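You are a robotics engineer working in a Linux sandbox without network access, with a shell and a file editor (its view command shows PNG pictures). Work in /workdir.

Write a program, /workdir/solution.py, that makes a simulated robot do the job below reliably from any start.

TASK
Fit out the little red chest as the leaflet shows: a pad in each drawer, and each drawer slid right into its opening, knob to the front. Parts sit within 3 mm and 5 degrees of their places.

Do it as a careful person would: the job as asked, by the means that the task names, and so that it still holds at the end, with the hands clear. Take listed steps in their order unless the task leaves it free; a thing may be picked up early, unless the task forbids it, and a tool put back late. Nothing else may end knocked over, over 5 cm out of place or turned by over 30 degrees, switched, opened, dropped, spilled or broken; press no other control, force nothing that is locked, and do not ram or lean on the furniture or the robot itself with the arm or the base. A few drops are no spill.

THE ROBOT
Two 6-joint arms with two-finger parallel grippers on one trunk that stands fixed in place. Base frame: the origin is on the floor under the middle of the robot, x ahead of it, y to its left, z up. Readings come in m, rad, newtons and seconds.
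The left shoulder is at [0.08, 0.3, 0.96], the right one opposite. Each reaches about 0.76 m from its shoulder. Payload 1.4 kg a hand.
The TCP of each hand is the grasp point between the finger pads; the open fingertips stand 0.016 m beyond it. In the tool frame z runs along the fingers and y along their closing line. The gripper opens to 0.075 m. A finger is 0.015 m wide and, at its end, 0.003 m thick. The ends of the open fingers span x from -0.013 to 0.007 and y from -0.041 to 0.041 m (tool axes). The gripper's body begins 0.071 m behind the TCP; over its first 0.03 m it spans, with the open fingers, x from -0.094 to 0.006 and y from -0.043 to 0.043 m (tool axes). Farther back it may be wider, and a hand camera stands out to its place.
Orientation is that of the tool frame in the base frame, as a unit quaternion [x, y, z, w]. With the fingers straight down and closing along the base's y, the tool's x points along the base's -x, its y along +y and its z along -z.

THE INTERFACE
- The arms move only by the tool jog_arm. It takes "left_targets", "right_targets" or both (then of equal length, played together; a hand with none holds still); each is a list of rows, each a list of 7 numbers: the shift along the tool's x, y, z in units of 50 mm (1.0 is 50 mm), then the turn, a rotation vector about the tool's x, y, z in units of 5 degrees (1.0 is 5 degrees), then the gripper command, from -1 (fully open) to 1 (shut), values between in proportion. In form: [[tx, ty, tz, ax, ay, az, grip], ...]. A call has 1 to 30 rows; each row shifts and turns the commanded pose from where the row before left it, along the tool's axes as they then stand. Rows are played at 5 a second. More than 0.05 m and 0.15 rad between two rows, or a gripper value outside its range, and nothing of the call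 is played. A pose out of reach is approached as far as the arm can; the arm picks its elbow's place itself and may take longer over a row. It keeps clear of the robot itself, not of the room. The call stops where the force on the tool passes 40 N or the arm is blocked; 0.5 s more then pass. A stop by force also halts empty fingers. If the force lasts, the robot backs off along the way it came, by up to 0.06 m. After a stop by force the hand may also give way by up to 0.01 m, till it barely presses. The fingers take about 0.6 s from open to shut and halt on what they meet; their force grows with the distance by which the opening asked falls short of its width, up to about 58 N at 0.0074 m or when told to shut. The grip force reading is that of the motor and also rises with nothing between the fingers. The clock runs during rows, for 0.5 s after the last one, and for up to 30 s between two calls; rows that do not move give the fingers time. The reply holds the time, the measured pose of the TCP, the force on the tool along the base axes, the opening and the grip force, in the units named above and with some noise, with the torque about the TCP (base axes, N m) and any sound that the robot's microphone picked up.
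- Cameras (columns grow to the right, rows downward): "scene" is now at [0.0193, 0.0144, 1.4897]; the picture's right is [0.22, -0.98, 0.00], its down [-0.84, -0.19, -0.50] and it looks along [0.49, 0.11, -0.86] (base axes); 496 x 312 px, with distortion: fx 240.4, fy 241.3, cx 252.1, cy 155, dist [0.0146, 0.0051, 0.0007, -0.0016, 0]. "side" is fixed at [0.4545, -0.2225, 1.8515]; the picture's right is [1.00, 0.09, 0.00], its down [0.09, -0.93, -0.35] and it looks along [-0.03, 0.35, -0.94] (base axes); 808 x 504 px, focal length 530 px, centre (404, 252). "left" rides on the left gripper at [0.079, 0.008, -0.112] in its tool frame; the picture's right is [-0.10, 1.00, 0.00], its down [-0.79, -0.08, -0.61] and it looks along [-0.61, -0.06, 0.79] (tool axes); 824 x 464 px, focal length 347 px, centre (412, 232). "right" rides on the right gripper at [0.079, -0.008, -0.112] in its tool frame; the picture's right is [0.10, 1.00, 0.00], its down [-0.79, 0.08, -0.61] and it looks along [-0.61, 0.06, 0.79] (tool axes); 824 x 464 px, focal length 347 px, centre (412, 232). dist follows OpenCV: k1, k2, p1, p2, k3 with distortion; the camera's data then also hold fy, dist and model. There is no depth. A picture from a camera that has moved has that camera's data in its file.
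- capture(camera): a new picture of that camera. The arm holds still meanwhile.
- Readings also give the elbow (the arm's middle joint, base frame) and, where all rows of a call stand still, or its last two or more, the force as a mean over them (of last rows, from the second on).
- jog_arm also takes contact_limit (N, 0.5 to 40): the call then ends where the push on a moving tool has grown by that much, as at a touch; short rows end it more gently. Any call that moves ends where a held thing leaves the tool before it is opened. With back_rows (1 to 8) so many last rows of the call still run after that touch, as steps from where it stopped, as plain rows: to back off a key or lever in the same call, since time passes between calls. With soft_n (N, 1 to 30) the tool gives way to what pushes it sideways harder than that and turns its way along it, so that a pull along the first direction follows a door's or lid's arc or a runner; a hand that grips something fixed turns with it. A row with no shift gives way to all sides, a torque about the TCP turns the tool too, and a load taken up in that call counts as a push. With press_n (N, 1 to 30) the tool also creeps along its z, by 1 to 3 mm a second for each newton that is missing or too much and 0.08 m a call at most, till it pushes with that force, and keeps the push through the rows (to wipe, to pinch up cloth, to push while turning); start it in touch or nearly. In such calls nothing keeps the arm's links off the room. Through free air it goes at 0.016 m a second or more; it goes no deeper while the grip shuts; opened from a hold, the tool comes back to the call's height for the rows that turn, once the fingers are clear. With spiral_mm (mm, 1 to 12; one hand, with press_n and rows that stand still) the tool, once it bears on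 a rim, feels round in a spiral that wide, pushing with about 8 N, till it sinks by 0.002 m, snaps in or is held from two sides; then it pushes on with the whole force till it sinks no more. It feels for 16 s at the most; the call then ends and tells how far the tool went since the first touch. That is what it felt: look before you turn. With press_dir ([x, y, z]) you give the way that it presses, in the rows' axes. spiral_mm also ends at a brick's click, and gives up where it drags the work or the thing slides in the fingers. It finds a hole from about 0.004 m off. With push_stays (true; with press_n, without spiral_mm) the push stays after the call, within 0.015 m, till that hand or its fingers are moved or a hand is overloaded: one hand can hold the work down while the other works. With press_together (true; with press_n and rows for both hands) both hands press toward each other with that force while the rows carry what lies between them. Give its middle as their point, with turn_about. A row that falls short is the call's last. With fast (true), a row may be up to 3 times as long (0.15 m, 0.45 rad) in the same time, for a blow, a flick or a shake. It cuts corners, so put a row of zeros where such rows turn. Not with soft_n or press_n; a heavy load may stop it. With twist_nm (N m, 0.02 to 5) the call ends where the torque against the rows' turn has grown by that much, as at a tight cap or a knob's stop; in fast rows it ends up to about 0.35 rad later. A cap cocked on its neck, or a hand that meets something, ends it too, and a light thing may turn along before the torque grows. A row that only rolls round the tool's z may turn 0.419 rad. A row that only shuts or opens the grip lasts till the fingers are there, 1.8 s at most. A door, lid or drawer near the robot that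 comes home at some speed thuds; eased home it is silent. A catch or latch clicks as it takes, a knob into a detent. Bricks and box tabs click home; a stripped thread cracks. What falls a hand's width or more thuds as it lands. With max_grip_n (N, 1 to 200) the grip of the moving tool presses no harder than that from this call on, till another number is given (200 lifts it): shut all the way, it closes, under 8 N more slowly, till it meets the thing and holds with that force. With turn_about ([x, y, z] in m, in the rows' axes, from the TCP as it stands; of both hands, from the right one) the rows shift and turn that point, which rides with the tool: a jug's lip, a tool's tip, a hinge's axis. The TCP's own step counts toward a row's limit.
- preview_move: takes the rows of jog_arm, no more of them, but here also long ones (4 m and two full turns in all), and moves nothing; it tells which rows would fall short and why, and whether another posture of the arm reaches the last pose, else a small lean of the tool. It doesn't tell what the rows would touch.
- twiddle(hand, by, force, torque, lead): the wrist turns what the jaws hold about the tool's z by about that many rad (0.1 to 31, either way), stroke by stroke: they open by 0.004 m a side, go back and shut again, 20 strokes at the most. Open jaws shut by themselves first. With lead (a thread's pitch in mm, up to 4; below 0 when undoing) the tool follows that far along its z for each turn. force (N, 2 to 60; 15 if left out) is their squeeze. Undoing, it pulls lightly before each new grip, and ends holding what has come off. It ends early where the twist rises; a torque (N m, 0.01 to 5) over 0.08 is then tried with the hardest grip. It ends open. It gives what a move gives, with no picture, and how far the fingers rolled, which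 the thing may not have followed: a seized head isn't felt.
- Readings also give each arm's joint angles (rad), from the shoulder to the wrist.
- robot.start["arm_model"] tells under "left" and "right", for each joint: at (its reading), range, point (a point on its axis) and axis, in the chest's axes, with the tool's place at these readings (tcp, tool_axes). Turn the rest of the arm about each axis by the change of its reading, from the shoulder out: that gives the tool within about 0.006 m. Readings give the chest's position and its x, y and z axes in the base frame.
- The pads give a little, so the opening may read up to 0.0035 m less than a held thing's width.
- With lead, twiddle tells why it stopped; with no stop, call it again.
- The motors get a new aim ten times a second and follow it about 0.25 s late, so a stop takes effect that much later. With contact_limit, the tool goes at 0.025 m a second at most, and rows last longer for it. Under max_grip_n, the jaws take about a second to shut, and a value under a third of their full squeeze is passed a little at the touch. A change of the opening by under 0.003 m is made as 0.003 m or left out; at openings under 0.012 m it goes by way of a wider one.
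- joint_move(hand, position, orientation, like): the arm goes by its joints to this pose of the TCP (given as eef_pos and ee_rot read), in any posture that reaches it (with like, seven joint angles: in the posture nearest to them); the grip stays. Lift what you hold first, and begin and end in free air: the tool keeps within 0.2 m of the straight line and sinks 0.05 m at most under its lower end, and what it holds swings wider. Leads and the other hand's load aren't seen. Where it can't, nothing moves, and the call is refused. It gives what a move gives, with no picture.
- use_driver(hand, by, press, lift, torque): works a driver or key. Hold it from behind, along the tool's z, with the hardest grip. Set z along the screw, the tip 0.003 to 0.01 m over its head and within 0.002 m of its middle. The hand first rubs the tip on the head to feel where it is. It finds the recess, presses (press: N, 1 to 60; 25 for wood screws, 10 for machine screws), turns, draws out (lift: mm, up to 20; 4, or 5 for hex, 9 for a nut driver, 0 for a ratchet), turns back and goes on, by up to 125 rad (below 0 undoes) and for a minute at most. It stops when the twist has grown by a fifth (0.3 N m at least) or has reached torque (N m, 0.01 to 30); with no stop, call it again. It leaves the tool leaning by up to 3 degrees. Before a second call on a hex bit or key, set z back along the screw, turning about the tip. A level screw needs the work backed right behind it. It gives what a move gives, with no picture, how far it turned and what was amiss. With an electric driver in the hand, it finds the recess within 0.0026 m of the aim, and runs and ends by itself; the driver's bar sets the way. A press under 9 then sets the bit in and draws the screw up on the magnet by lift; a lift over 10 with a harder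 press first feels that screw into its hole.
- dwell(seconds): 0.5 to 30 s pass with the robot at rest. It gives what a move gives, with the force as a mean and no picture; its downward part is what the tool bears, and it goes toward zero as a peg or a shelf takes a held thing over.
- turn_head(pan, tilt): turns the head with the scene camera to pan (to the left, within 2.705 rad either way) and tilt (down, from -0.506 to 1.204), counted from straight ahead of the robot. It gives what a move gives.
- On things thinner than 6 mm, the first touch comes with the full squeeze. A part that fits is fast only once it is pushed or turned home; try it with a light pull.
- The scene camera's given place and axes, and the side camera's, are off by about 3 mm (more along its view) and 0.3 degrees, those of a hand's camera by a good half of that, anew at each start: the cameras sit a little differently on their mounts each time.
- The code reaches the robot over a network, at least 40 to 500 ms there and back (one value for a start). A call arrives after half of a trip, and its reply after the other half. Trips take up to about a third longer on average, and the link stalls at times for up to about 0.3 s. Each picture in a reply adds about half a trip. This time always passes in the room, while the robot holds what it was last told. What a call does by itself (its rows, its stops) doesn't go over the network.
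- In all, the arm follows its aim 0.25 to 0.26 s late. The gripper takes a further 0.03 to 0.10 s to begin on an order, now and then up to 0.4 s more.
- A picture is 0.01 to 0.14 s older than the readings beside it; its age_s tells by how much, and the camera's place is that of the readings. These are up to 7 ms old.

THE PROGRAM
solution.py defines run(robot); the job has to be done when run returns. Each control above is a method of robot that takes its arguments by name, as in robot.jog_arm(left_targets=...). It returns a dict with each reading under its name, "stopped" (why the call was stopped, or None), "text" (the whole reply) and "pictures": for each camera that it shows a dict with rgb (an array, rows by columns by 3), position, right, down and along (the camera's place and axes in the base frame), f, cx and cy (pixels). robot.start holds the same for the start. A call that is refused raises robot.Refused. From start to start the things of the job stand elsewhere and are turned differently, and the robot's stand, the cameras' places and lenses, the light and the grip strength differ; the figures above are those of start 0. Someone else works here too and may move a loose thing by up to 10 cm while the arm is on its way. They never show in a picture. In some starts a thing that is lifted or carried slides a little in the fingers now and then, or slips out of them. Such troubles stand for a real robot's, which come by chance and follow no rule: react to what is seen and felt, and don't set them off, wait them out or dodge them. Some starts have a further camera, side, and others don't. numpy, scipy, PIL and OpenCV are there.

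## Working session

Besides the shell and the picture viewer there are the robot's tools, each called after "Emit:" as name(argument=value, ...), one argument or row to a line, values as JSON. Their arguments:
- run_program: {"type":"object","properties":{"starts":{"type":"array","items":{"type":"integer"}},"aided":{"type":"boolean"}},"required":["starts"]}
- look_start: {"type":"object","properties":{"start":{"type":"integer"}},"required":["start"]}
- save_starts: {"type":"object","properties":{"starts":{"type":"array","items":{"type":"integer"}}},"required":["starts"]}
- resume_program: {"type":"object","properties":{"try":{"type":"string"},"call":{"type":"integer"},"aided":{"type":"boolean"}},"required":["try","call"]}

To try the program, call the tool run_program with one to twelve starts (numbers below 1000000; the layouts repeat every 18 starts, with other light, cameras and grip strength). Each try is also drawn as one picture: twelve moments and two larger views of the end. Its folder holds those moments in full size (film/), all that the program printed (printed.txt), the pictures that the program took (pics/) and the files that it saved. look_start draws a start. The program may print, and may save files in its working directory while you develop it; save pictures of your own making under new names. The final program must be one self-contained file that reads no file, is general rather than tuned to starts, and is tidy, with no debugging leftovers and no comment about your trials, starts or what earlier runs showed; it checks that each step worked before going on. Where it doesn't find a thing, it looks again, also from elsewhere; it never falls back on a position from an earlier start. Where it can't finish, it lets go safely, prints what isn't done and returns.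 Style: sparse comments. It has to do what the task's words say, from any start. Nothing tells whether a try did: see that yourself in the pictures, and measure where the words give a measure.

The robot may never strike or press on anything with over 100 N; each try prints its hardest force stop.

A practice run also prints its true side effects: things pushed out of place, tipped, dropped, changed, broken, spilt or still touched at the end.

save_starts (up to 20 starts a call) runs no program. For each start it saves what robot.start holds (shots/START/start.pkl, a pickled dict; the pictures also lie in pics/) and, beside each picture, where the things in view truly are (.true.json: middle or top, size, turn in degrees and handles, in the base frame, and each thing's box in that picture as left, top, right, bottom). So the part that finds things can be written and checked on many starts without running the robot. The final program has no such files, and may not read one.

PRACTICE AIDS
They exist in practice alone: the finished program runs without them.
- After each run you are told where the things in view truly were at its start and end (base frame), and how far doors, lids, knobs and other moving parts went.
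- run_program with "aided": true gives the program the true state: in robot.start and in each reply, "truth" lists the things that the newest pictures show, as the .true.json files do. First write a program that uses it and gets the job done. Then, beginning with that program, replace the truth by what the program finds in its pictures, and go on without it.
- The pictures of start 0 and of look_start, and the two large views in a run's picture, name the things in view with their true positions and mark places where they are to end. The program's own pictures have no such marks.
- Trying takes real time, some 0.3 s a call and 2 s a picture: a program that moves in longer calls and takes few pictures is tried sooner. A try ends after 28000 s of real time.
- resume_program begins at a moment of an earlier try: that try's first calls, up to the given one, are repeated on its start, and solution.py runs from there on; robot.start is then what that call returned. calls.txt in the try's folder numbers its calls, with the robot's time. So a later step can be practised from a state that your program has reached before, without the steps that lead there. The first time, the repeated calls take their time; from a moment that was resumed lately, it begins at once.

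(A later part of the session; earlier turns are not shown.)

```bash
cd /workdir; ls; ls dev src; wc -l src/*.py; cat dev/build.sh; cd dev; bash build.sh
```

```text
dev
pics
runs
shots
solution.py
src
src_bak020
src_bak024
src_bak025
src_bak027
src_bak029
src_bak034
start0
dev:
__pycache__
a.png
brief.sh
build.sh
chk.py
conf0.pkl
conf1.pkl
dims0.py
ed.py
ev.sh
feat.npy
fing.py
fits.pkl
fuzz.sh
harness.py
held.pkl
inject.json
kin.py
kinds.pkl
layouts.py
lib.py
lodge.pkl
lodge0.pkl
lodge1.pkl
mk_knob.py
mkset.py
mot.py
plans.sh
resume.json
scenes.png
set0.pkl
set1.pkl
setstat.py
sheet.py
sheet2.py
side0.png
side1.png
side2.png
summ.py
t1.py
t_210.py
t_270.py
t_280.py
t_black.py
t_black2.py
t_c2.py
t_cal.py
t_cal2.py
t_conf.py
t_cream.py
t_dbg.py
t_dbg2.py
t_e.py
t_eval.py
t_far.py
t_feat.py
t_fit.py
t_fric.py
t_fuzz.py
t_grey.py
t_grey2.py
t_hand.py
t_hand2.py
t_head.py
t_held.py
t_held2.py
t_held3.py
t_hs.py
t_iou.py
t_kal.py
t_knob.py
t_knob2.py
t_knob3.py
t_knob4.py
t_lodge.py
t_lodge2.py
t_meas.py
t_meas2.py
t_meas3.py
t_ph.py
t_ph2.py
t_ph3.py
t_plan.py
t_push.py
t_scene.py
t_show.py
t_sq.py
t_step.py
t_still.py
t_tune.py
t_tune2.py
t_x.py
x_pinch.py
x_press.py
x_pull.py
x_self.py
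zoom.py

src:
a_geometry.py
b_shapes.py
c_view.py
d_arm.py
e_world.py
f_motions.py
g_observer.py
h_handler.py
i_fitter.py
   109 src/a_geometry.py
   111 src/b_shapes.py
   389 src/c_view.py
   258 src/d_arm.py
   163 src/e_world.py
   176 src/f_motions.py
   296 src/g_observer.py
   261 src/h_handler.py
   427 src/i_fitter.py
  2190 total
cd /workdir; cat src/[a-z]_*.py | grep -v "note(" > /tmp/final.py
python - <<'P'
import ast,re,collections
s=open('/tmp/final.py').read(); t=ast.parse(s)
for i,l in enumerate(s.split('\n'),1):
    if len(l)>120 or l!=l.rstrip(): print('long',i,len(l),l.strip()[:60])
words=collections.Counter(re.findall(r'\w+',s))
for n in ast.walk(t):
    names=[n.name] if isinstance(n,(ast.FunctionDef,ast.ClassDef)) else [n.id] if isinstance(n,ast.Name) else [n.attr] if isinstance(n,ast.Attribute) and isinstance(n.ctx,ast.Store) else [a.name for a in n.names] if isinstance(n,(ast.Import,ast.ImportFrom)) else []
    for x in names:
        if words[x]==1 and (not isinstance(n,ast.Name) or isinstance(n.ctx,ast.Store)): print('once',x,n.lineno)
for f in ast.walk(t):
    if isinstance(f,ast.FunctionDef):
        st={n.id for n in ast.walk(f) if isinstance(n,ast.Name) and isinstance(n.ctx,ast.Store)}|{a.arg for a in f.args.args}
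        ld={n.id for n in ast.walk(f) if isinstance(n,ast.Name) and not isinstance(n.ctx,ast.Store)}|{n.target.id for n in ast.walk(f) if isinstance(n,ast.AugAssign) and isinstance(n.target,ast.Name)}
        for x in st-ld-{'_','self'}: print('unused',f.name,x)
for m in re.finditer(r'\n(\n*)(# -----|def |class )',s):
    if len(m.group(1)) not in (2,) and not s[:m.start()].split('\n')[-1].startswith(('# ---','@')): print('blank lines',len(m.group(1)),s.count('\n',0,m.end())+1)
print(len(s.split('\n')),'lines')
P
long 1217 123 CROSS = np.vstack([grid([0], [FRONT], np.linspace(0.025, 0.0
long 1836 122 """Rows of drags: the place it leads to, what it sweeps, han
long 1843 122 awkward += 8 * abs(hands[:, 1, 3] + 0.016 * hands[:, 1, 2]) 
long 2027 122 price += 15 * max(min(np.hypot(*(after[stroke, :3, 3] - arm.
once numpy 12
once wrap 94
once run 2182
once __missing__ 184
once CELL_HEIGHT 124
unused __init__ box
unused balls wrist
unused inspect cost
unused find_front cost
unused install a
unused install world
unused set_down world
blank lines 1 111
blank lines 1 222
blank lines 3 1208
2187 lines
```

```bash
cd /workdir; cat src/a_geometry.py src/b_shapes.py; cat src/e_world.py
```

```text
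"""Fits out the drawer chest: a pad into each drawer, each drawer into its opening.

The head camera maps the table. A hand camera measures each part against its known shape just
before it is handled, so that the arm's own errors drop out. The chest is pushed round if its
front can't be reached. Frames of things: origin under the middle, y from front to back, z up.
"""
import contextlib
import functools
import itertools

import cv2
import numpy as np
from scipy.spatial import cKDTree
from scipy.spatial.transform import Rotation

TABLE = 0.74
SIDE = {"left": 1.0, "right": -1.0}
UP = np.array([0.0, 0.0, 1.0])


# ---------------------------------------------------------------- poses

def pose(R=np.eye(3), p=(0.0, 0.0, 0.0)):
    T = np.zeros(np.broadcast_shapes(np.shape(R)[:-2], np.shape(p)[:-1]) + (4, 4))
    T[..., :3, :3], T[..., :3, 3], T[..., 3, 3] = R, p, 1
    return T


def shift(x=0.0, y=0.0, z=0.0):
    return pose(p=np.stack(np.broadcast_arrays(x, y, z), -1))


def about(axis, angle):
    T = pose(p=np.zeros(np.shape(angle) + (3,)))
    i, j = (axis + 1) % 3, (axis + 2) % 3
    T[..., i, i] = T[..., j, j] = np.cos(angle)
    T[..., j, i], T[..., i, j] = np.sin(angle), -np.sin(angle)
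    return T


rx, ry, rz = (functools.partial(about, axis) for axis in range(3))


def inv(T):
    R = np.swapaxes(T[..., :3, :3], -1, -2)
    return pose(R, -(R @ T[..., :3, 3:])[..., 0])


def apply(T, points):
    return np.asarray(points) @ np.swapaxes(T[..., :3, :3], -1, -2) + T[..., None, :3, 3]


def rotvec(T):
    return Rotation.from_matrix(T[..., :3, :3]).as_rotvec()


def from_vector(v):
    return pose(Rotation.from_rotvec(v[3:]).as_matrix(), v[:3])


def to_vector(T):
    return np.concatenate([T[..., :3, 3], rotvec(T)], -1)


def on_table(x, y, yaw):
    return shift(x, y, TABLE) @ rz(yaw)


def yaw_of(T):
    return np.arctan2(T[..., 1, 0] - T[..., 0, 1], T[..., 0, 0] + T[..., 1, 1])


def flat(T):
    return on_table(T[0, 3], T[1, 3], yaw_of(T))


def askew(T):
    """Whether a thing at T lies on something else than the table."""
    return bool(T[2, 2] < np.cos(0.13) or T[2, 3] > TABLE + 0.013)


def turned(T):
    return T @ rz(np.pi)


def raised(T, height):
    return shift(z=height) @ T


def facing(T, like):
    return turned(T) if T[:3, 1] @ like[:3, 1] < 0 else T


def wrap(a):
    return (a + np.pi) % (2 * np.pi) - np.pi


def gap(A, B):
    """Distance and angle between two poses."""
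    cos = ((A[..., :3, :3] * B[..., :3, :3]).sum((-1, -2)) - 1) / 2
    return np.linalg.norm(A[..., :3, 3] - B[..., :3, 3], axis=-1), np.arccos(np.clip(cos, -1, 1))


def apart(A, B, distance, angle):
    return bool(np.any(np.array(gap(A, B)) > (distance, angle)))


def grid(*axes):
    return np.stack(np.meshgrid(*axes, indexing="ij"), -1).reshape(-1, len(axes))

# ---------------------------------------------------------------- shapes

# Colours of top and side faces, relative to the grey of the table top.
COLOURS = {
    "red": ((0.94, 0.56, 0.59), (0.36, 0.03, 0.06)), "gold": ((1.5, 1.2, 0.55), (0.62, 0.47, 0.06)),
    "teal": ((0.9, 1.43, 1.33), (0.28, 0.68, 0.58)), "yellow": ((1.6, 1.52, 1.04), (0.79, 0.7, 0.26)),
    "pink": ((1.72, 1.31, 1.46), (0.84, 0.5, 0.58)), "purple": ((1.4, 1.27, 1.58), (0.63, 0.5, 0.68)),
    "cream": ((1.52, 1.45, 1.3), (0.84, 0.77, 0.66)), "black": ((0.28, 0.26, 0.26), (0.14, 0.12, 0.11)),
    "lining": ((1.35, 1.33, 1.33), (1.16, 1.13, 1.1)), "bevel": ((0.28, 0.26, 0.26),) * 2,
}
# The leaflet's order: lower left, lower right, upper left, upper right.
DRAWERS = ("teal", "yellow", "pink", "purple")
PADS = ("black", "black", "cream", "cream")
CELL_X, CELL_Z, CELL_HALF, CELL_HEIGHT = 0.03075, (0.020, 0.0555), 0.02875, 0.0315
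FRONT = -0.047


class Shape:
    """A thing made of coloured boxes (colour, x0, x1, y0, y1, z0, z1 in mm)."""

    def __init__(self, half, height, boxes):
        self.half, self.height, self.boxes = np.array(half), height, boxes
        self.colour = np.array([COLOURS[b[0]] for b in boxes])
        limits = np.array([b[1:] for b in boxes]).reshape(-1, 3, 2) / 1000
        self.lo, self.hi = limits.min(2), limits.max(2)
        points, along = [], []
        for box, lo, hi in zip(boxes, self.lo, self.hi):
            for axis in np.flatnonzero(hi - lo > 0.0135):
                spans = list(zip(lo, hi))
                spans[axis] = np.linspace(lo[axis] + 0.003, hi[axis] - 0.003,
                                          int((hi - lo)[axis] / 0.004))
                points.append(grid(*spans))
                along.append(np.tile(np.eye(3)[axis], (len(points[-1]), 1)))
        edges = np.hstack([np.vstack(points), np.vstack(along)])
        edges = edges[np.unique(np.round(edges / 0.001), axis=0, return_index=True)[1]]
        self.edge, self.edge_along = edges[:, :3], edges[:, 3:]


def chest_shape():
    boxes = [("gold", -60.5, 60.5, -44, 44, 0, 16), ("red", -63.5, 63.5, 43, 47, 16, 91)]
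    boxes += [("red", x - 2, x + 2, -47, 47, 16, 91) for x in (-61.5, 0, 61.5)]
    boxes += [("red", -63.5, 63.5, -47, 47, z, z + 4) for z in (16, 51.5, 87)]
    for s in (-1, 1):
        boxes += [("gold", s * 53.8, s * 55.2, -39.2, 39.2, 90, 91.1),
                  ("gold", -55.2, 55.2, s * 37.8, s * 39.2, 90, 91.1)]
    return Shape((0.0635, 0.047), 0.091, boxes)


def drawer_shape(colour):
    boxes = [("lining", -25, 25, -42, 42, 1, 3), (colour, -28, 28, -45, 45, 0, 1),
             ("gold", -5.5, 5.5, -60, -54, 9.5, 20.5), ("gold", -3, 3, -54, -45, 12, 18)]
    for s in (-1, 1):
        boxes += [(colour, s * 25.1, s * 28, -45, 45, 0, 30),
                  (colour, -28, 28, s * 42.1, s * 45, 0, 30),
                  ("lining", s * 25, s * 25.1, -42, 42, 3, 29.9),
                  ("lining", -25, 25, s * 42, s * 42.1, 3, 29.9)]
    return Shape((0.028, 0.045), 0.030, boxes)


def pad_shape(colour, width=None):
    if colour == "black":
        boxes = [("black", 24.2, -39.4, 39.4, 1.6, 20.2), ("black", 22.6, -41, 41, 1.6, 20.2),
                 ("bevel", 22.6, -39.4, 39.4, 1.6, 21.8)]
    else:
        boxes = [("cream", 24.5, -40.5, 40.5, 0, 13), ("cream", 23.5, -41.5, 41.5, 0, 13)]
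        boxes += [("cream", 23, y - 8.9, y + 8.9, 13, 20.5) for y in (-31.1, -10.4, 10.4, 31.1)]
    squeeze = 500 * width / boxes[0][1] if width else 1.0
    return Shape((0.0245, 0.0415), 0.022, [(name, -x * squeeze, x * squeeze, *rest) for name, x, *rest in boxes])


class Shapes(dict):
    """Shapes by kind. The pads are foam: (colour, width) is one that is squeezed to that width."""

    def __missing__(self, kind):
        return self.setdefault(kind, pad_shape(*kind))


SHAPES = Shapes(chest=chest_shape(), **{c: drawer_shape(c) for c in DRAWERS}, **{c: pad_shape(c) for c in PADS})


def cast(origin, rays, items):
    """Distance and expected colour along rays, for items given as (kind, pose)."""
    depth = np.full(len(rays), np.inf)
    colour = np.ones((len(rays), 3))
    for kind, T in items:
        shape = SHAPES[kind]
        o = apply(inv(T), origin)[0]
        d = rays @ T[:3, :3] + 1e-12
        a, b = (shape.lo.min(0) - o) / d, (shape.hi.max(0) - o) / d
        near = np.flatnonzero(np.minimum(a, b).max(1) < np.maximum(a, b).min(1))
        d = d[near]
        a, b = (shape.lo - o) / d[:, None], (shape.hi - o) / d[:, None]
        enter = np.minimum(a, b)
        t = enter.max(2)
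        t[(t > np.maximum(a, b).min(2)) | (t < 0)] = np.inf
        box = t.argmin(1)
        t = t.min(1)
        hit = np.flatnonzero(t < depth[near])
        axis = enter[hit, box[hit]].argmax(1)
        lit = np.clip(-np.sign(d[hit, axis]) * T[2, axis], 0, 1)[:, None] ** 2
        shade = np.ones(len(hit))
        if kind == "chest":
            p = o + t[hit, None] * d[hit]
            inside = (abs(p[:, 0]) < 0.06) & (abs(p[:, 1]) < 0.0469) & (abs(p[:, 2] - 0.0535) < 0.034)
            shade[inside] = (0.6 + 0.2 * lit[inside, 0]) * np.exp((FRONT - p[inside, 1]) / 0.04)
            lit[inside] = 0
        top, side = shape.colour[box[hit]].transpose(1, 0, 2)
        depth[near[hit]] = t[hit]
        colour[near[hit]] = (lit * top + (1 - lit) * side) * shade[:, None]
    return depth, colour


# ---------------------------------------------------------------- the table and what is on it

STEP = 0.01
GROUND = grid(np.arange(80) * STEP + 0.1, np.arange(160) * STEP - 0.8)
WITHIN_REACH = np.hypot(GROUND[:, 0] - 0.06, abs(GROUND[:, 1]) - 0.3) < 0.85


def home(cell):
    return shift(CELL_X * (-1, 1)[cell % 2], FRONT + 0.045, CELL_Z[cell // 2])


def corners(kind, T, margin=0.0):
    if kind == "leaflet":
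        w, h = LEAFLET_SIZE
        board = apply(rx(np.pi / 2 - LEAFLET_LEAN), grid((-w / 2, w / 2), (0, h), [0.0]))
        return apply(T, np.vstack([board, grid((-w / 2, w / 2), [0.193], [0.0])]))
    return apply(T, grid(*zip(SHAPES[kind].lo.min(0) - margin, SHAPES[kind].hi.max(0) + margin)))


@functools.lru_cache(maxsize=None)
def outline(kind):
    """Small balls round a thing's sides."""
    (w, d), h = SHAPES[kind].half - 0.003, SHAPES[kind].height - 0.003
    heights = np.linspace(0.003, h, 4 if kind == "chest" else 2)
    balls = [grid((-w, w), np.linspace(-d, d, 7), heights, [0.003]),
             grid(np.linspace(-w, w, int(w / 0.007))[1:-1], (-d, d), heights, [0.003])]
    return np.vstack(balls + [[(0, -0.054, 0.015, 0.007)]] * (kind in DRAWERS))


def box_distance(balls, T, half):
    """Least distance of each row of balls from a box."""
    top = T[2, 3] + abs(T[2, :3]) @ half
    low = (balls[..., 2] - balls[..., 3]).reshape(-1, balls.shape[-2]).min(0) < top + 0.04
    balls = balls[..., low, :]
    out = abs((balls[..., :3] - T[:3, 3].astype(np.float32)) @ T[:3, :3].astype(np.float32)) - np.float32(half)
    x, y, z = np.moveaxis(np.maximum(out, 0), -1, 0)
    return (np.sqrt(x * x + y * y + z * z) - balls[..., 3]).min(-1, initial=0.04)


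class Thing:
    """A thing of the job, with what is inside it; T is None while it is held or its place is unknown."""

    def __init__(self, kind, last=None):
        self.kind, self.inside, self.T, self.last = kind, [], None, last
        self.sighted, self.tamped, self.poked = None, 0, 0

    def seated(self):
        return bool(self.inside) and np.allclose(self.inside[0][1], SEATED)

    def lose(self):
        self.last, self.T = self.T, None

    def squeezed(self, width):
        return Thing((self.kind, round(width, 4))) if self.kind in PADS else self

    def items(self, T=None):
        T = self.T if T is None else T
        return [(self.kind, T)] + [(kind, T @ place) for kind, place in self.inside]

    def distance(self, balls):
        found = []
        for kind, T in self.items():
            shape = SHAPES[kind]
            if kind == self.kind or kind in DRAWERS:
                found.append(box_distance(balls, T @ shift(z=shape.height / 2), np.r_[shape.half, shape.height / 2]))
            if kind in DRAWERS:
                found.append(box_distance(balls, T @ shift(0, -0.0525, 0.015), np.array([0.006, 0.0075, 0.006])))
        return np.min(found, 0)


class World:
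    """Where the leaflet, the chest and the loose parts are, and where the table top is bare."""

    def __init__(self):
        self.leaflet = self.ground = self.bare = None
        self.chest, self.drawers = Thing("chest"), [Thing(kind) for kind in DRAWERS]
        self.parts = self.drawers + [Thing(kind) for kind in PADS]
        self.out = []

    def set_in(self, cell, out):
        """Note that this cell's drawer is in the chest and stands out by so much."""
        self.out[cell:cell + 1] = [out]
        self.parts = [part for part in self.parts if part is not self.drawers[cell]]
        self.chest.inside = [item for i, out in enumerate(self.out)
                             for item in self.drawers[i].items(home(i) @ shift(y=-out))]

    def take_out(self, T):
        """Note that the drawer set in last stands on the table after all."""
        drawer = self.drawers[len(self.out) - 1]
        drawer.T, self.out, self.parts = T, self.out[:-1], self.parts + [drawer]
        self.chest.inside = self.chest.inside[:2 * len(self.out)]

    def things(self, *but):
        return [thing for thing in [self.chest] + self.parts if thing.T is not None and thing not in but]

    def items(self, *but):
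        return [item for thing in self.things(*but) for item in thing.items()]

    def spots(self, thing):
        """Where to look for a thing."""
        keep = WITHIN_REACH.copy()
        if self.leaflet is not None:
            local = apply(inv(self.leaflet), np.c_[GROUND, np.zeros(len(GROUND))])
            keep &= (local[:, 1] < -0.015) | (abs(local[:, 0]) > 0.225)
        if self.ground is not None:
            near = thing.last is not None and np.linalg.norm(GROUND - thing.last[:2, 3], axis=1) < 0.11
            keep &= (self.bare.ravel() > 0) | near
        return GROUND[keep]

    def map_ground(self, view):
        """Find how far each spot lies inside the bare table top; the job's things count as bare."""
        light, tint = tones(cv2.GaussianBlur(view.rgb, (0, 0), 0.7))
        bare = (np.linalg.norm(tint, axis=2) < 0.035) & (light > -0.55) & (light < 0.4)
        bare = np.maximum(bare * view.open, 1 - view.beside([corners(*item, 0.008) for item in self.items()], 2))
        bare = view.sample(bare, view.project(np.c_[GROUND, np.full(len(GROUND), TABLE)])) > 0.7
        bare = bare.reshape(80, 160).astype(np.uint8)
        cells = np.round((np.vstack([corners(*item) for item in self.items()])[:, :2] - GROUND[0]) / STEP)
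        known = cv2.fillConvexPoly(np.zeros_like(bare), cv2.convexHull(cells[:, ::-1].astype(np.int32)), 1)
        bare = cv2.morphologyEx(bare | known, cv2.MORPH_OPEN, np.ones((5, 5), np.uint8)) | known
        labels = cv2.connectedComponents(bare, connectivity=4)[1]
        bare = (labels == labels[known > 0][0]) & (cv2.distanceTransform(1 - known, cv2.DIST_L2, 5) * STEP < 0.14)
        self.ground = np.maximum(cv2.distanceTransform(bare.astype(np.uint8), cv2.DIST_L2, 5) * STEP, 0.03 * known)
        self.ground = self.ground.astype(np.float32)
        self.bare = cv2.dilate(np.float32(self.ground > 0), np.ones((7, 7), np.uint8))

    def claim(self, thing):
        """Leave the hand room to work round a thing that stands at the edge of the bare table top."""
        self.bare[(np.linalg.norm(GROUND - thing.T[:2, 3], axis=1) < 0.09).reshape(self.bare.shape)] = 1

    def footing(self, kind, places):
        """How far inside the bare table top a thing would stand at these places."""
        cells = (corners(kind, places)[..., :2] - GROUND[0]) / STEP
        return View.sample(self.ground, cells[..., ::-1]).min(-1)

    def room(self, balls):
        """Distance of each row of balls from the robot's beam and shoulders, and from the leaflet."""
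        x, y, z, r = np.moveaxis(balls, -1, 0)
        shoulder = np.sqrt((x - 0.06) ** 2 + (abs(y) - 0.3) ** 2 + (z - z.clip(0.88, 1.0)) ** 2) - r - 0.063
        found = np.minimum(box_distance(balls, shift(0.05, 0, 0.85), np.array([0.127, 0.43, 0.058])), shoulder.min(-1))
        if self.leaflet is not None:
            board = self.leaflet @ rx(np.pi / 2 - LEAFLET_LEAN) @ shift(0, LEAFLET_SIZE[1] / 2, -0.04)
            found = np.minimum(found, box_distance(balls, board, np.r_[np.divide(LEAFLET_SIZE, 2), 0.04] + 0.008))
        return found

    def headroom(self, balls):
        """Height of each row of balls over the table, or over what may lie beyond its bare part."""
        height = balls[..., 2] - balls[..., 3] - TABLE
        if self.ground is not None:
            cells = (balls[..., :2] - GROUND[0]) / STEP
            height = height - 0.05 * (1 - View.sample(self.bare, cells[..., ::-1]))
        return height.min(-1)

    def overhang(self, kind, places):
        """Whether a part carried at these places is over another thing (1), close to that or not (0)."""
        w, d = SHAPES[kind].half
        balls = placed(places, grid((-w, w), (-d, 0, d), [0.0], [0.0]))
        balls[..., 2] = TABLE + 0.01
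        return np.clip(1 - np.min([thing.distance(balls) for thing in self.things()], 0, initial=1) / 0.02, 0, 1)

    def clearance(self, balls, *but):
        return np.min([self.room(balls)] + [thing.distance(balls) for thing in self.things(*but)], 0)
```

```bash
cd /workdir; cat src/i_fitter.py
```

```text
# ---------------------------------------------------------------- planning

BLOCKED, FLUSH = 2.5, 0.0015


def cheapest(cost):
    return np.unravel_index(np.argmin(cost), cost.shape)


def bulk(path, opening):
    return placed(path, hand_balls(opening)).reshape(-1, 4)


class Fitter(Handler):
    """Chooses the next action from the map alone, so that it can go on from whatever has happened."""

    def __init__(self, robot):
        super().__init__(robot)
        self.reserved, self.fixed = [], []

    def crowding(self, balls, *but):
        """Cost of each row of balls for the parts that are in its way, or nearly."""
        cost = np.zeros(balls.shape[:-2])
        for thing in self.world.things(*but):
            distance = thing.distance(balls)
            cost += np.where(distance > 0.004, 40 * np.maximum(0.014 - distance, 0),
                             np.inf if thing in self.fixed else BLOCKED)
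        return cost

    def effort(self, paths, opening, *but, margin=0.0):
        """Cost, for each arm, of each path of tool poses; infinite where that arm can't follow it."""
        cost = np.full((2,) + paths.shape[:-3], np.inf)
        margin -= 0.0015 * min(self.stuck, 4)
        for arm, own in zip(self.arms, cost):
            q, slack = arm.joints(paths)
            good = slack.min(-1) > 0.04 + 5 * margin
            if good.any():
                balls = arm.balls(q[good], opening).reshape(good.sum(), -1, 4)
                free = (self.world.room(balls) > 0.007 + margin) & (self.world.headroom(balls) > 0.003)
                strain = 3 * np.maximum(0.22 - slack.min(-1)[good], 0)
                own[good] = np.where(free, strain + self.crowding(balls, *but), np.inf)
            for snag in arm.snags:
                way, angle = gap(paths, snag)
                own += 0.7 * ((way < 0.03) & (angle < 0.2)).any(-1)
        return cost + self.whim(cost.shape)

    def grasping(self, thing, places, margin=0.0):
        """Cost of each grasp of the thing at each place, for each arm."""
        paths = descent(places[:, None] @ GRASPS[thing.kind])
        return GRASP_COSTS + self.effort(paths, OPENING[thing.kind], thing, margin=margin)

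    def spacing(self, thing, places, solids):
        """Distance of the thing at each place from these balls, seen from above."""
        points = apply(places, grid(*np.linspace(-SHAPES[thing.kind].half, SHAPES[thing.kind].half, 4).T, [0]))
        balls = np.vstack([np.zeros((1, 4)), *solids])
        balls = balls[balls[:, 2] - balls[:, 3] < TABLE + 0.045]
        distance, index = cKDTree(balls[:, :2]).query(points[..., :2])
        return (distance - balls[index, 3]).min(-1)

    def berths(self, thing, places):
        """Cost of leaving the thing at each place."""
        world = self.world
        others = [placed(other.T, outline(other.kind)) for other in world.things(thing)]
        space = np.minimum(self.spacing(thing, places, others + self.reserved[-1:]), world.footing(thing.kind, places))
        good = (space > 0.02) & (world.room(placed(places, outline(thing.kind))) > 0.035)
        unwelcome = self.spacing(thing, places, self.reserved) < 0.025
        return np.where(good, 15 * np.maximum(0.045 - space, 0) + 1.2 * unwelcome, np.inf)

    def places(self, thing):
        places = grid(np.arange(0.24, 0.64, 0.035), np.arange(-0.5, 0.5, 0.035), np.arange(12) * np.pi / 6)
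        places = on_table(*(places + self.random.uniform(-0.5, 0.5, places.shape) * (0.02, 0.02, 0.5)).T)
        return places[self.berths(thing, places) < np.inf]

    def dragging(self, thing):
        """Rows of drags: the place it leads to, what it sweeps, hand poses, opening, shifts, and cost by arm and pose."""
        rows, rim = [], outline(thing.kind)
        # A part that already touches another may slide along it.
        rim = rim - (0, 0, 0, np.clip(0.006 - self.world.clearance(placed(thing.T, rim), thing), 0, 0.0065))
        for hands, opening, shifts, moves in gestures(thing.kind, bool(thing.inside)):
            steps = np.concatenate([shifts[:, :1] + 0.045 * UP, shifts], 1)
            awkward = 0.3 * (1 + hands[:, 2, 2]) + 0.4 * bool(rows)
            awkward += 8 * abs(hands[:, 1, 3] + 0.016 * hands[:, 1, 2]) + (opening > SHUT) * (1 - abs(hands[:, 0, 1])) * 4
            first = self.effort(thing.T @ pose(p=steps[0, :2]) @ hands[:, None], opening, thing) + awkward
            best = np.argsort(first)[:, :12].ravel()
            paths = thing.T @ pose(p=steps)[:, None] @ hands[best, None]
            costs = (self.effort(paths, opening, thing) + awkward[best]).transpose(1, 0, 2)
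            for place, way, cost in zip(thing.T @ moves, shifts, costs):
                if cost.min() < np.inf:
                    swept = placed(np.linspace(thing.T, place, 9)[1:], rim).reshape(-1, 4)
                    cost += self.crowding(swept, thing) + 6 * gap(place, thing.T)[0]
                    if self.world.room(swept) > 0.004:
                        rows.append((place, swept, hands[best], opening, way, cost))
        return rows

    def remoteness(self, thing, places):
        """Cost of places from which the thing has to be dragged further; infinite if they gain nothing."""
        places = np.concatenate([thing.T[None], places])
        hands, opening, *_ = gestures(thing.kind, bool(thing.inside))[0]
        far = 20 * np.hypot(places[:, 0, 3] - 0.4, np.maximum(abs(places[:, 1, 3]) - 0.3, 0))
        cost = far + self.effort(descent(places[:, None] @ hands), opening, thing).min((0, 2))
        if cost[0] == np.inf and thing.kind in PADS:
            wrists = apply(places, [(0, 0.2, 0), (0, -0.2, 0)])
            stretch = np.min([np.linalg.norm(wrists - arm.base, axis=2) for arm in self.arms], (0, 2))
            hemmed_in = np.maximum(0.2 - gap(places, self.world.chest.T)[0], 0)
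            cost = np.minimum(cost, 20 + 20 * (np.maximum(stretch, 0.5) + hemmed_in))
        cost[self.world.footing(thing.kind, places) < 0.005] = np.inf
        gains = (cost < cost[0] - 0.08 * max(4 - self.stuck, 0)) & (far < max(far[0] + 0.3 + 0.05 * self.stuck, 4))
        return np.where(gains, cost, np.inf)[1:]

    def remote(self):
        """The parts that can't be grasped where they are."""
        return [part for part in self.world.parts if self.grasping(part, part.T[None]).min() == np.inf]

    def make_room(self, balls, *but):
        """Move one part out of the way of these balls; returns whether there was one."""
        self.reserved.append(balls)
        parts = [part for part in self.world.things(self.world.chest, *but) if part.distance(balls) <= 0.004]
        if parts:
            self.fixed += but
            self.bring(parts[self.random.integers(len(parts)) if self.stuck else 0], rest=lambda grasps: 0.0)
        return bool(parts)

    def bring(self, thing, goal=np.inf, rest=lambda grasps: np.inf):
        """Take the next step towards holding the thing by a grasp that the goal allows, or leaving it at rest.

        goal is the cost of going on with each arm and grasp; rest gives that of each place.
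        Returns the arm and the grasp's number once the thing is held in such a way.
        """
        now = self.grasping(thing, thing.T[None])[:, 0]
        holding, places = np.broadcast_to(goal, now.shape), None
        if (now + goal).min() > 1.3:
            drags = [] if askew(thing.T) else self.dragging(thing)
            places = np.array([drag[0] for drag in drags] + list(self.places(thing)))
            grasps = self.grasping(thing, places, 0.005)
            grasps[grasps >= BLOCKED] = np.inf
            berths = self.berths(thing, places) + 1.5 * gap(places, thing.T)[0]
            for _ in range(3):
                lying = berths + np.minimum(rest(grasps), 1 + (grasps + holding[:, None]).min((0, 2)))
                holding = np.minimum(goal, (grasps + lying[:, None]).min(1))
            costs = np.array([drag[-1].min() for drag in drags]) + 1.5
            onward = lying[:len(drags)]
            if drags and min(onward.min(), (now + holding).min()) == np.inf:
                onward = self.remoteness(thing, places[:len(drags)])
            if drags and (costs + onward).min() < (now + holding).min():
                place, swept, hands, opening, shifts, cost = drags[np.argmin(costs + onward)]
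                a, h = cheapest(cost)
                if not self.make_room(np.vstack([swept, bulk(thing.T @ pose(p=shifts) @ hands[h], opening)]), thing):
                    self.drag(self.arms[a], thing, hands[h], opening, shifts, place)
                return None
        a, g = cheapest(now + holding)
        if (now + holding)[a, g] == np.inf:
            raise NoWay(f"no way to handle the {thing.kind} part")
        grasp = GRASPS[thing.kind][g]
        if self.make_room(bulk(descent(thing.T @ grasp), OPENING[thing.kind]), thing):
            return None
        self.pick(self.arms[a], thing, grasp)
        if holding[a, g] == np.broadcast_to(goal, now.shape)[a, g]:
            return a, g
        self.put(self.arms[a], places[np.argmin(grasps[a, :, g] + lying)])
        return None

    def supply(self, cell):
        """Work towards a pad in this cell's drawer."""
        drawer = self.world.drawers[cell]
        rivals = [other for other, kind in zip(self.world.drawers, PADS) if kind == PADS[cell] and not other.inside]
        pads = sorted((part for part in self.world.parts if part.kind == PADS[cell]),
                      key=lambda pad: sum(gap(pad.T, other.T)[0] * (1 if other is drawer else -1) for other in rivals))
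        paths = drawer.T @ FILLINGS[:, [0, 1, 3]] @ GRASPS[PADS[cell]][:, None, None]
        for pad in pads:
            cost = self.effort(paths, 0.06, drawer, pad)
            with contextlib.suppress(NoWay):
                if cost.min() > 0.7:
                    self.bring(drawer, rest=lambda grasps: 3 * np.sort(grasps, 2)[..., :4].mean(2).min(0))
                elif held := self.bring(pad, np.where(cost < BLOCKED, cost, np.inf).min(2)):
                    self.fill(self.arms[held[0]], drawer, FILLINGS[cost[held].argmin()])
                return
        raise NoWay(f"no way to get a pad into the {drawer.kind} drawer")

    def seat(self, drawer):
        hands = pointing(*grid(np.arange(12) * np.pi / 6, (0.2, 0.45, 0.7), (0, 1.57, -1.57)).T)
        paths = drawer.T @ tamping(drawer.inside[0][1]) @ hands[:, None]
        cost = self.effort(paths, SHUT, drawer) + hands[:, 2, 2]
        a, h = cheapest(cost)
        if not self.make_room(bulk(paths[h], SHUT), drawer):
            self.tamp(self.arms[a], drawer, hands[h])

    def level(self, part):
        """Work towards a fallen part lying flat: tip it back, lift it off, or take away what it leans on."""
        if abs(part.T[2, 0]) > 0.85:
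            way, landing = toppling(part.kind, part.T)
            paths, swept = way @ TOPPLE_HANDS[:, None], placed(landing, outline(part.kind))
            cost = self.effort(paths, SHUT, part) + TOPPLE_HANDS[:, 2, 2]
            a, h = cheapest(cost)
            if cost[a, h] < np.inf:
                if not self.make_room(np.vstack([swept, bulk(paths[h], SHUT)]), part):
                    self.topple(self.arms[a], part, TOPPLE_HANDS[h])
                return
        if self.grasping(part, part.T[None]).min() < BLOCKED:
            self.bring(part, rest=lambda grasps: 0.0)
        elif not self.make_room(placed(part.T, outline(part.kind) + (0, 0, 0, 0.006)), part):
            part.lose()
            raise NoWay(f"no way to lift the {part.kind} part")

    def access(self, chests, cell, margin=0.0):
        """Cost of sliding this cell's drawer into the chest at these poses, by arm, pose, grasp and side."""
        world = self.world
        ways = chests[:, None, None] @ SLIDINGS[cell][:, [0, 4, -1]]
        paths = ways[:, None] @ GRASPS["teal"][:SLIDING_GRASPS, None, None]
        but = world.chest, world.drawers[cell]
        cost = self.effort(paths, 0.068, *but, margin=margin)
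        pokes = self.effort(chests[:, None, None] @ poking(cell, 0.04), SHUT, *world.things(), margin=margin)
        return cost + pokes.min((0, 2))[:, None, None]

    def corridor(self, chest):
        return placed(chest, grid(np.linspace(-0.07, 0.07, 8), np.linspace(-0.18, -0.05, 8), [0.02], [0.01]))

    def turn_chest(self, cell):
        """Search for pushes after which the chest's front can be reached, and make the first."""
        world, chest = self.world, self.world.chest
        parts, verge = world.things(chest), np.clip(world.footing("chest", chest.T[None])[0] / 2, 0.001, 0.015)
        remote, rim = self.remote(), outline("chest")
        tolls = np.array([12 if part in remote else 1.2 for part in parts])
        leeway = [0.01 if part in remote else np.clip(part.distance(placed(chest.T, rim)) - 0.006, 0.01, 0.034)
                  for part in parts]

        def final(states, margin):
            """Cost of the chest staying at these poses."""
            cost = np.max([self.access(states, c, margin).min((0, 2, 3)) for c in range(cell, 4)], 0)
            hindrance = sum(np.maximum(0.36 - gap(states, part.T)[0], 0) for part in remote)
            return np.minimum(cost, 1.5) + np.where(cost < np.inf, 15 * hindrance, np.inf)

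        def standing(states):
            return (world.footing("chest", states) > verge) & (world.room(placed(states, rim)) > 0.012)

        def hit(hand, body):
            """The parts that the hand would touch, or that the chest would hem in."""
            return np.array([part.distance(hand) <= 0.004 or part.distance(body) <= least
                             for part, least in zip(parts, leeway)], bool)

        goals = on_table(*grid(np.arange(0.26, 0.64, 0.03), np.arange(-0.4, 0.4, 0.03), np.arange(24) * np.pi / 12).T)
        goals = goals[standing(goals)]
        entries = goals[:, None] @ np.array([SLIDINGS[c, 0, i] for c in (0, 3) for i in (0, -1)]) @ GRASPS["teal"][0]
        goals = goals[np.any([arm.joints(entries)[1].min(1) > 0.1 for arm in self.arms], 0)]
        goals = goals[world.room(self.corridor(goals)) > 0.035]
        if not len(goals):
            raise NoWay("no place for the chest")
        goals = cKDTree(np.c_[goals[:, :2, 3] / 0.035, goals[:, :2, 0] / 0.35])

        moves = pushed(PUSH_TWISTS, 1.0)
        hands = np.stack([PUSH_FRAMES @ shift(-0.016), moves @ PUSH_FRAMES], 1)[:, None] @ PUSH_HANDS[:, :, None]
        beam, best = [(0.0, chest.T, [], np.zeros(len(parts), bool))], (np.inf, None)
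        for _ in range(18):
            grown = []
            for cost, state, plan, moved in beam:
                after = state @ moves
                efforts = PUSH_COSTS + self.effort(state @ hands, SHUT, *world.things(), margin=0.004)
                for stroke in np.flatnonzero(standing(after) & (efforts.min((0, 2)) < np.inf)):
                    a, h = cheapest(efforts[:, stroke])
                    going_on = bool(plan) and plan[-1][0] == stroke and efforts[plan[-1][1], stroke, plan[-1][2]] < 1
                    a, h = plan[-1][1:3] if going_on else (a, h)
                    hand, body = bulk(state @ hands[stroke, h], SHUT), placed(after[stroke], rim)
                    new = hit(hand, body) & ~moved
                    balls = np.vstack([hand, body + (0, 0, 0, 0.006)] + [
                        placed(part.T, outline(part.kind)) for part in itertools.compress(parts, new)])
                    price = (0.4 if going_on else 1.0) + efforts[a, stroke, h] + tolls @ new
                    price += 15 * max(min(np.hypot(*(after[stroke, :3, 3] - arm.base)[:2]) for arm in self.arms) - 0.5, 0)
                    grown.append((cost + price, after[stroke], plan + [(stroke, a, h, balls)], moved | new))
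            if not grown:
                break
            states = np.array([node[1] for node in grown])
            costs = np.array([node[0] for node in grown])
            to_go = goals.query(np.c_[states[:, :2, 3] / 0.035, states[:, :2, 0] / 0.35])[0]
            for i in [i for i in np.argsort(costs) if to_go[i] < 0.8 and costs[i] < best[0]][:25]:
                total = costs[i] + 2 * final(states[i, None], 0.008)[0]
                if total < best[0]:
                    best = total, grown[i]
            beam, taken = [], set()
            for i in np.argsort(costs + 0.9 * to_go):
                key = tuple(np.round(np.r_[states[i, :2, 3] / 0.02, yaw_of(states[i]) / 0.2]))
                if key not in taken and len(beam) < 14 and costs[i] + 0.4 * to_go[i] + 0.4 < best[0]:
                    beam.append(grown[i])
                    taken.add(key)
        if best[1] is None:
            raise NoWay("no way to push the chest round")
        _, state, plan, _ = best[1]
        count = 1 + (len(plan) > 1 and plan[1][:3] == plan[0][:3])
        self.reserved += [np.vstack([self.corridor(state)] + [step[3] for step in plan])]
        if not self.make_room(np.vstack([step[3] for step in plan[:count]])):
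            stroke, a, h, _ = plan[0]
            self.push(self.arms[a], stroke, h, count)

    def fetch(self):
        """Bring in a part that lies out of reach, before the chest comes to stand in the way."""
        before = self.stuck
        for part, stuck in itertools.product(self.remote(), (before, 2)):
            self.stuck = stuck
            with contextlib.suppress(NoWay):
                self.bring(part, rest=lambda grasps: 3 * grasps.min((0, 2)))
                return True
        self.stuck = before
        return False

    def install(self, cell):
        """Work towards this cell's drawer being in the chest."""
        world, chest, drawer = self.world, self.world.chest, self.world.drawers[cell]
        cost = self.access(chest.T[None], cell)[:, 0]
        if cost.min() == np.inf:
            return self.fetch() or self.turn_chest(cell)
        self.reserved.append(self.corridor(chest.T))
        a, g, side = cheapest(cost)
        way = chest.T @ SLIDINGS[cell, side]
        if self.make_room(np.vstack([bulk(way @ GRASPS[drawer.kind][g], 0.068),
                                     *placed(way, outline(drawer.kind) + (0, 0, 0, 0.006))]), drawer):
            return
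        goal = np.full((2, len(GRASP_COSTS)), np.inf)
        goal[:, :SLIDING_GRASPS] = np.where(cost < BLOCKED, cost, np.inf).min(2)
        if held := self.bring(drawer, goal):
            self.slide(self.arms[held[0]], cell, SLIDINGS[cell, cost[held].argmin()])

    def close(self, cell):
        world = self.world
        paths = world.chest.T @ poking(cell, world.out[cell])
        cost = self.effort(paths, SHUT, world.chest)
        a, style = cheapest(cost)
        if cost.min() == np.inf:
            self.turn_chest(cell)
        elif not self.make_room(bulk(paths[style], SHUT)):
            self.poke(self.arms[a], cell, style)

    def advance(self):
        """Do the next thing that the job needs; returns False when nothing is left."""
        world, cell = self.world, len(self.world.out)
        self.reserved, self.fixed = [], [world.chest]
        if fallen := [part for part in world.parts if askew(part.T)]:
            self.level(fallen[0])
        elif ajar := [i for i, out in enumerate(world.out) if out > FLUSH and world.drawers[i].poked < 8]:
            self.close(ajar[0])
        elif cell == 4:
            return False
        elif not self.front_known:
            self.find_front()
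        elif self.stuck > 4 and self.stuck % 2:
            self.turn_chest(cell)
        elif not world.drawers[cell].inside:
            if self.access(world.chest.T[None], cell).min() < np.inf:
                self.reserved.append(self.corridor(world.chest.T))
            self.reserved.append(np.zeros((0, 4)))
            self.supply(cell)
        elif not world.drawers[cell].seated():
            self.seat(world.drawers[cell])
        else:
            self.install(cell)
        return True

    def set_down(self, arm):
        """Put the load on a free spot nearby, away from whatever has gone missing."""
        world, thing = self.world, arm.load
        view = self.head_view(*HEAD[0])
        self.review(view)
        self.find(view, LEVEL)
        self.reserved = [np.array([[*lost.last[:3, 3], 0.14] for lost in self.missing()]).reshape(-1, 4)]
        places = np.concatenate([[flat(thing.last), flat(arm.pose @ arm.held)], self.places(thing)])
        cost = self.effort(descent(places @ inv(arm.held)), OPENING[thing.kind])[self.arms.index(arm)]
        cost += self.berths(thing, places).clip(0, 9) + 3 * gap(places, arm.pose @ arm.held)[0]
        for i in np.argsort(cost)[:3]:
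            if cost[i] < np.inf and arm.load and not arm.empty():
                with contextlib.suppress(Trouble):
                    self.put(arm, places[i])
        if arm.load:
            self.let_go(arm)

    def free_hands(self):
        """Let go safely of whatever is held, and park the arms."""
        arm, load = self.busy, self.busy and self.busy.load
        if arm:
            if load and not arm.empty():
                self.withdraw(arm, 0.02)
                self.set_down(arm)
            if self.missing() or self.setbacks > 1:
                self.withdraw(arm, max(TABLE + 0.14 - arm.pose[2, 3], 0.02))
        for arm in self.arms:
            if arm is self.busy or abs(arm.q - PARK).max() > 0.2:
                self.park(arm)
        if load in self.missing():
            self.seek(load)
            self.free_hands()

    def work(self):
        """Go on till the job is done or seems hopeless; end with the hands empty and parked."""
        troubles = 0
        for _ in range(200):
            try:
                self.free_hands()
                self.survey()
                if not self.advance():
                    break
                self.setbacks, self.stuck = max(self.setbacks - 1, 0), 0
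            except Exception as trouble:
                print("Looking again:", trouble)
                troubles += 1
                self.setbacks += 1
                self.stuck += isinstance(trouble, NoWay)
                if troubles > 40:
                    break
        for _ in range(4):
            try:
                return self.free_hands()
            except Exception as trouble:
                print("Couldn't free the hands:", trouble)
                self.setbacks += 1

    def left_undone(self):
        world = self.world
        for cell, drawer in enumerate(world.drawers):
            if not drawer.seated():
                yield f"no pad is seated in the {drawer.kind} drawer"
            if cell >= len(world.out) or world.out[cell] > FLUSH:
                yield f"the {drawer.kind} drawer isn't home in its opening"


def run(robot):
    fitter = Fitter(robot)
    fitter.work()
    undone = "; ".join(fitter.left_undone())
    print(f"Not done: {undone}" if undone else "Each drawer has its pad and is home")
```

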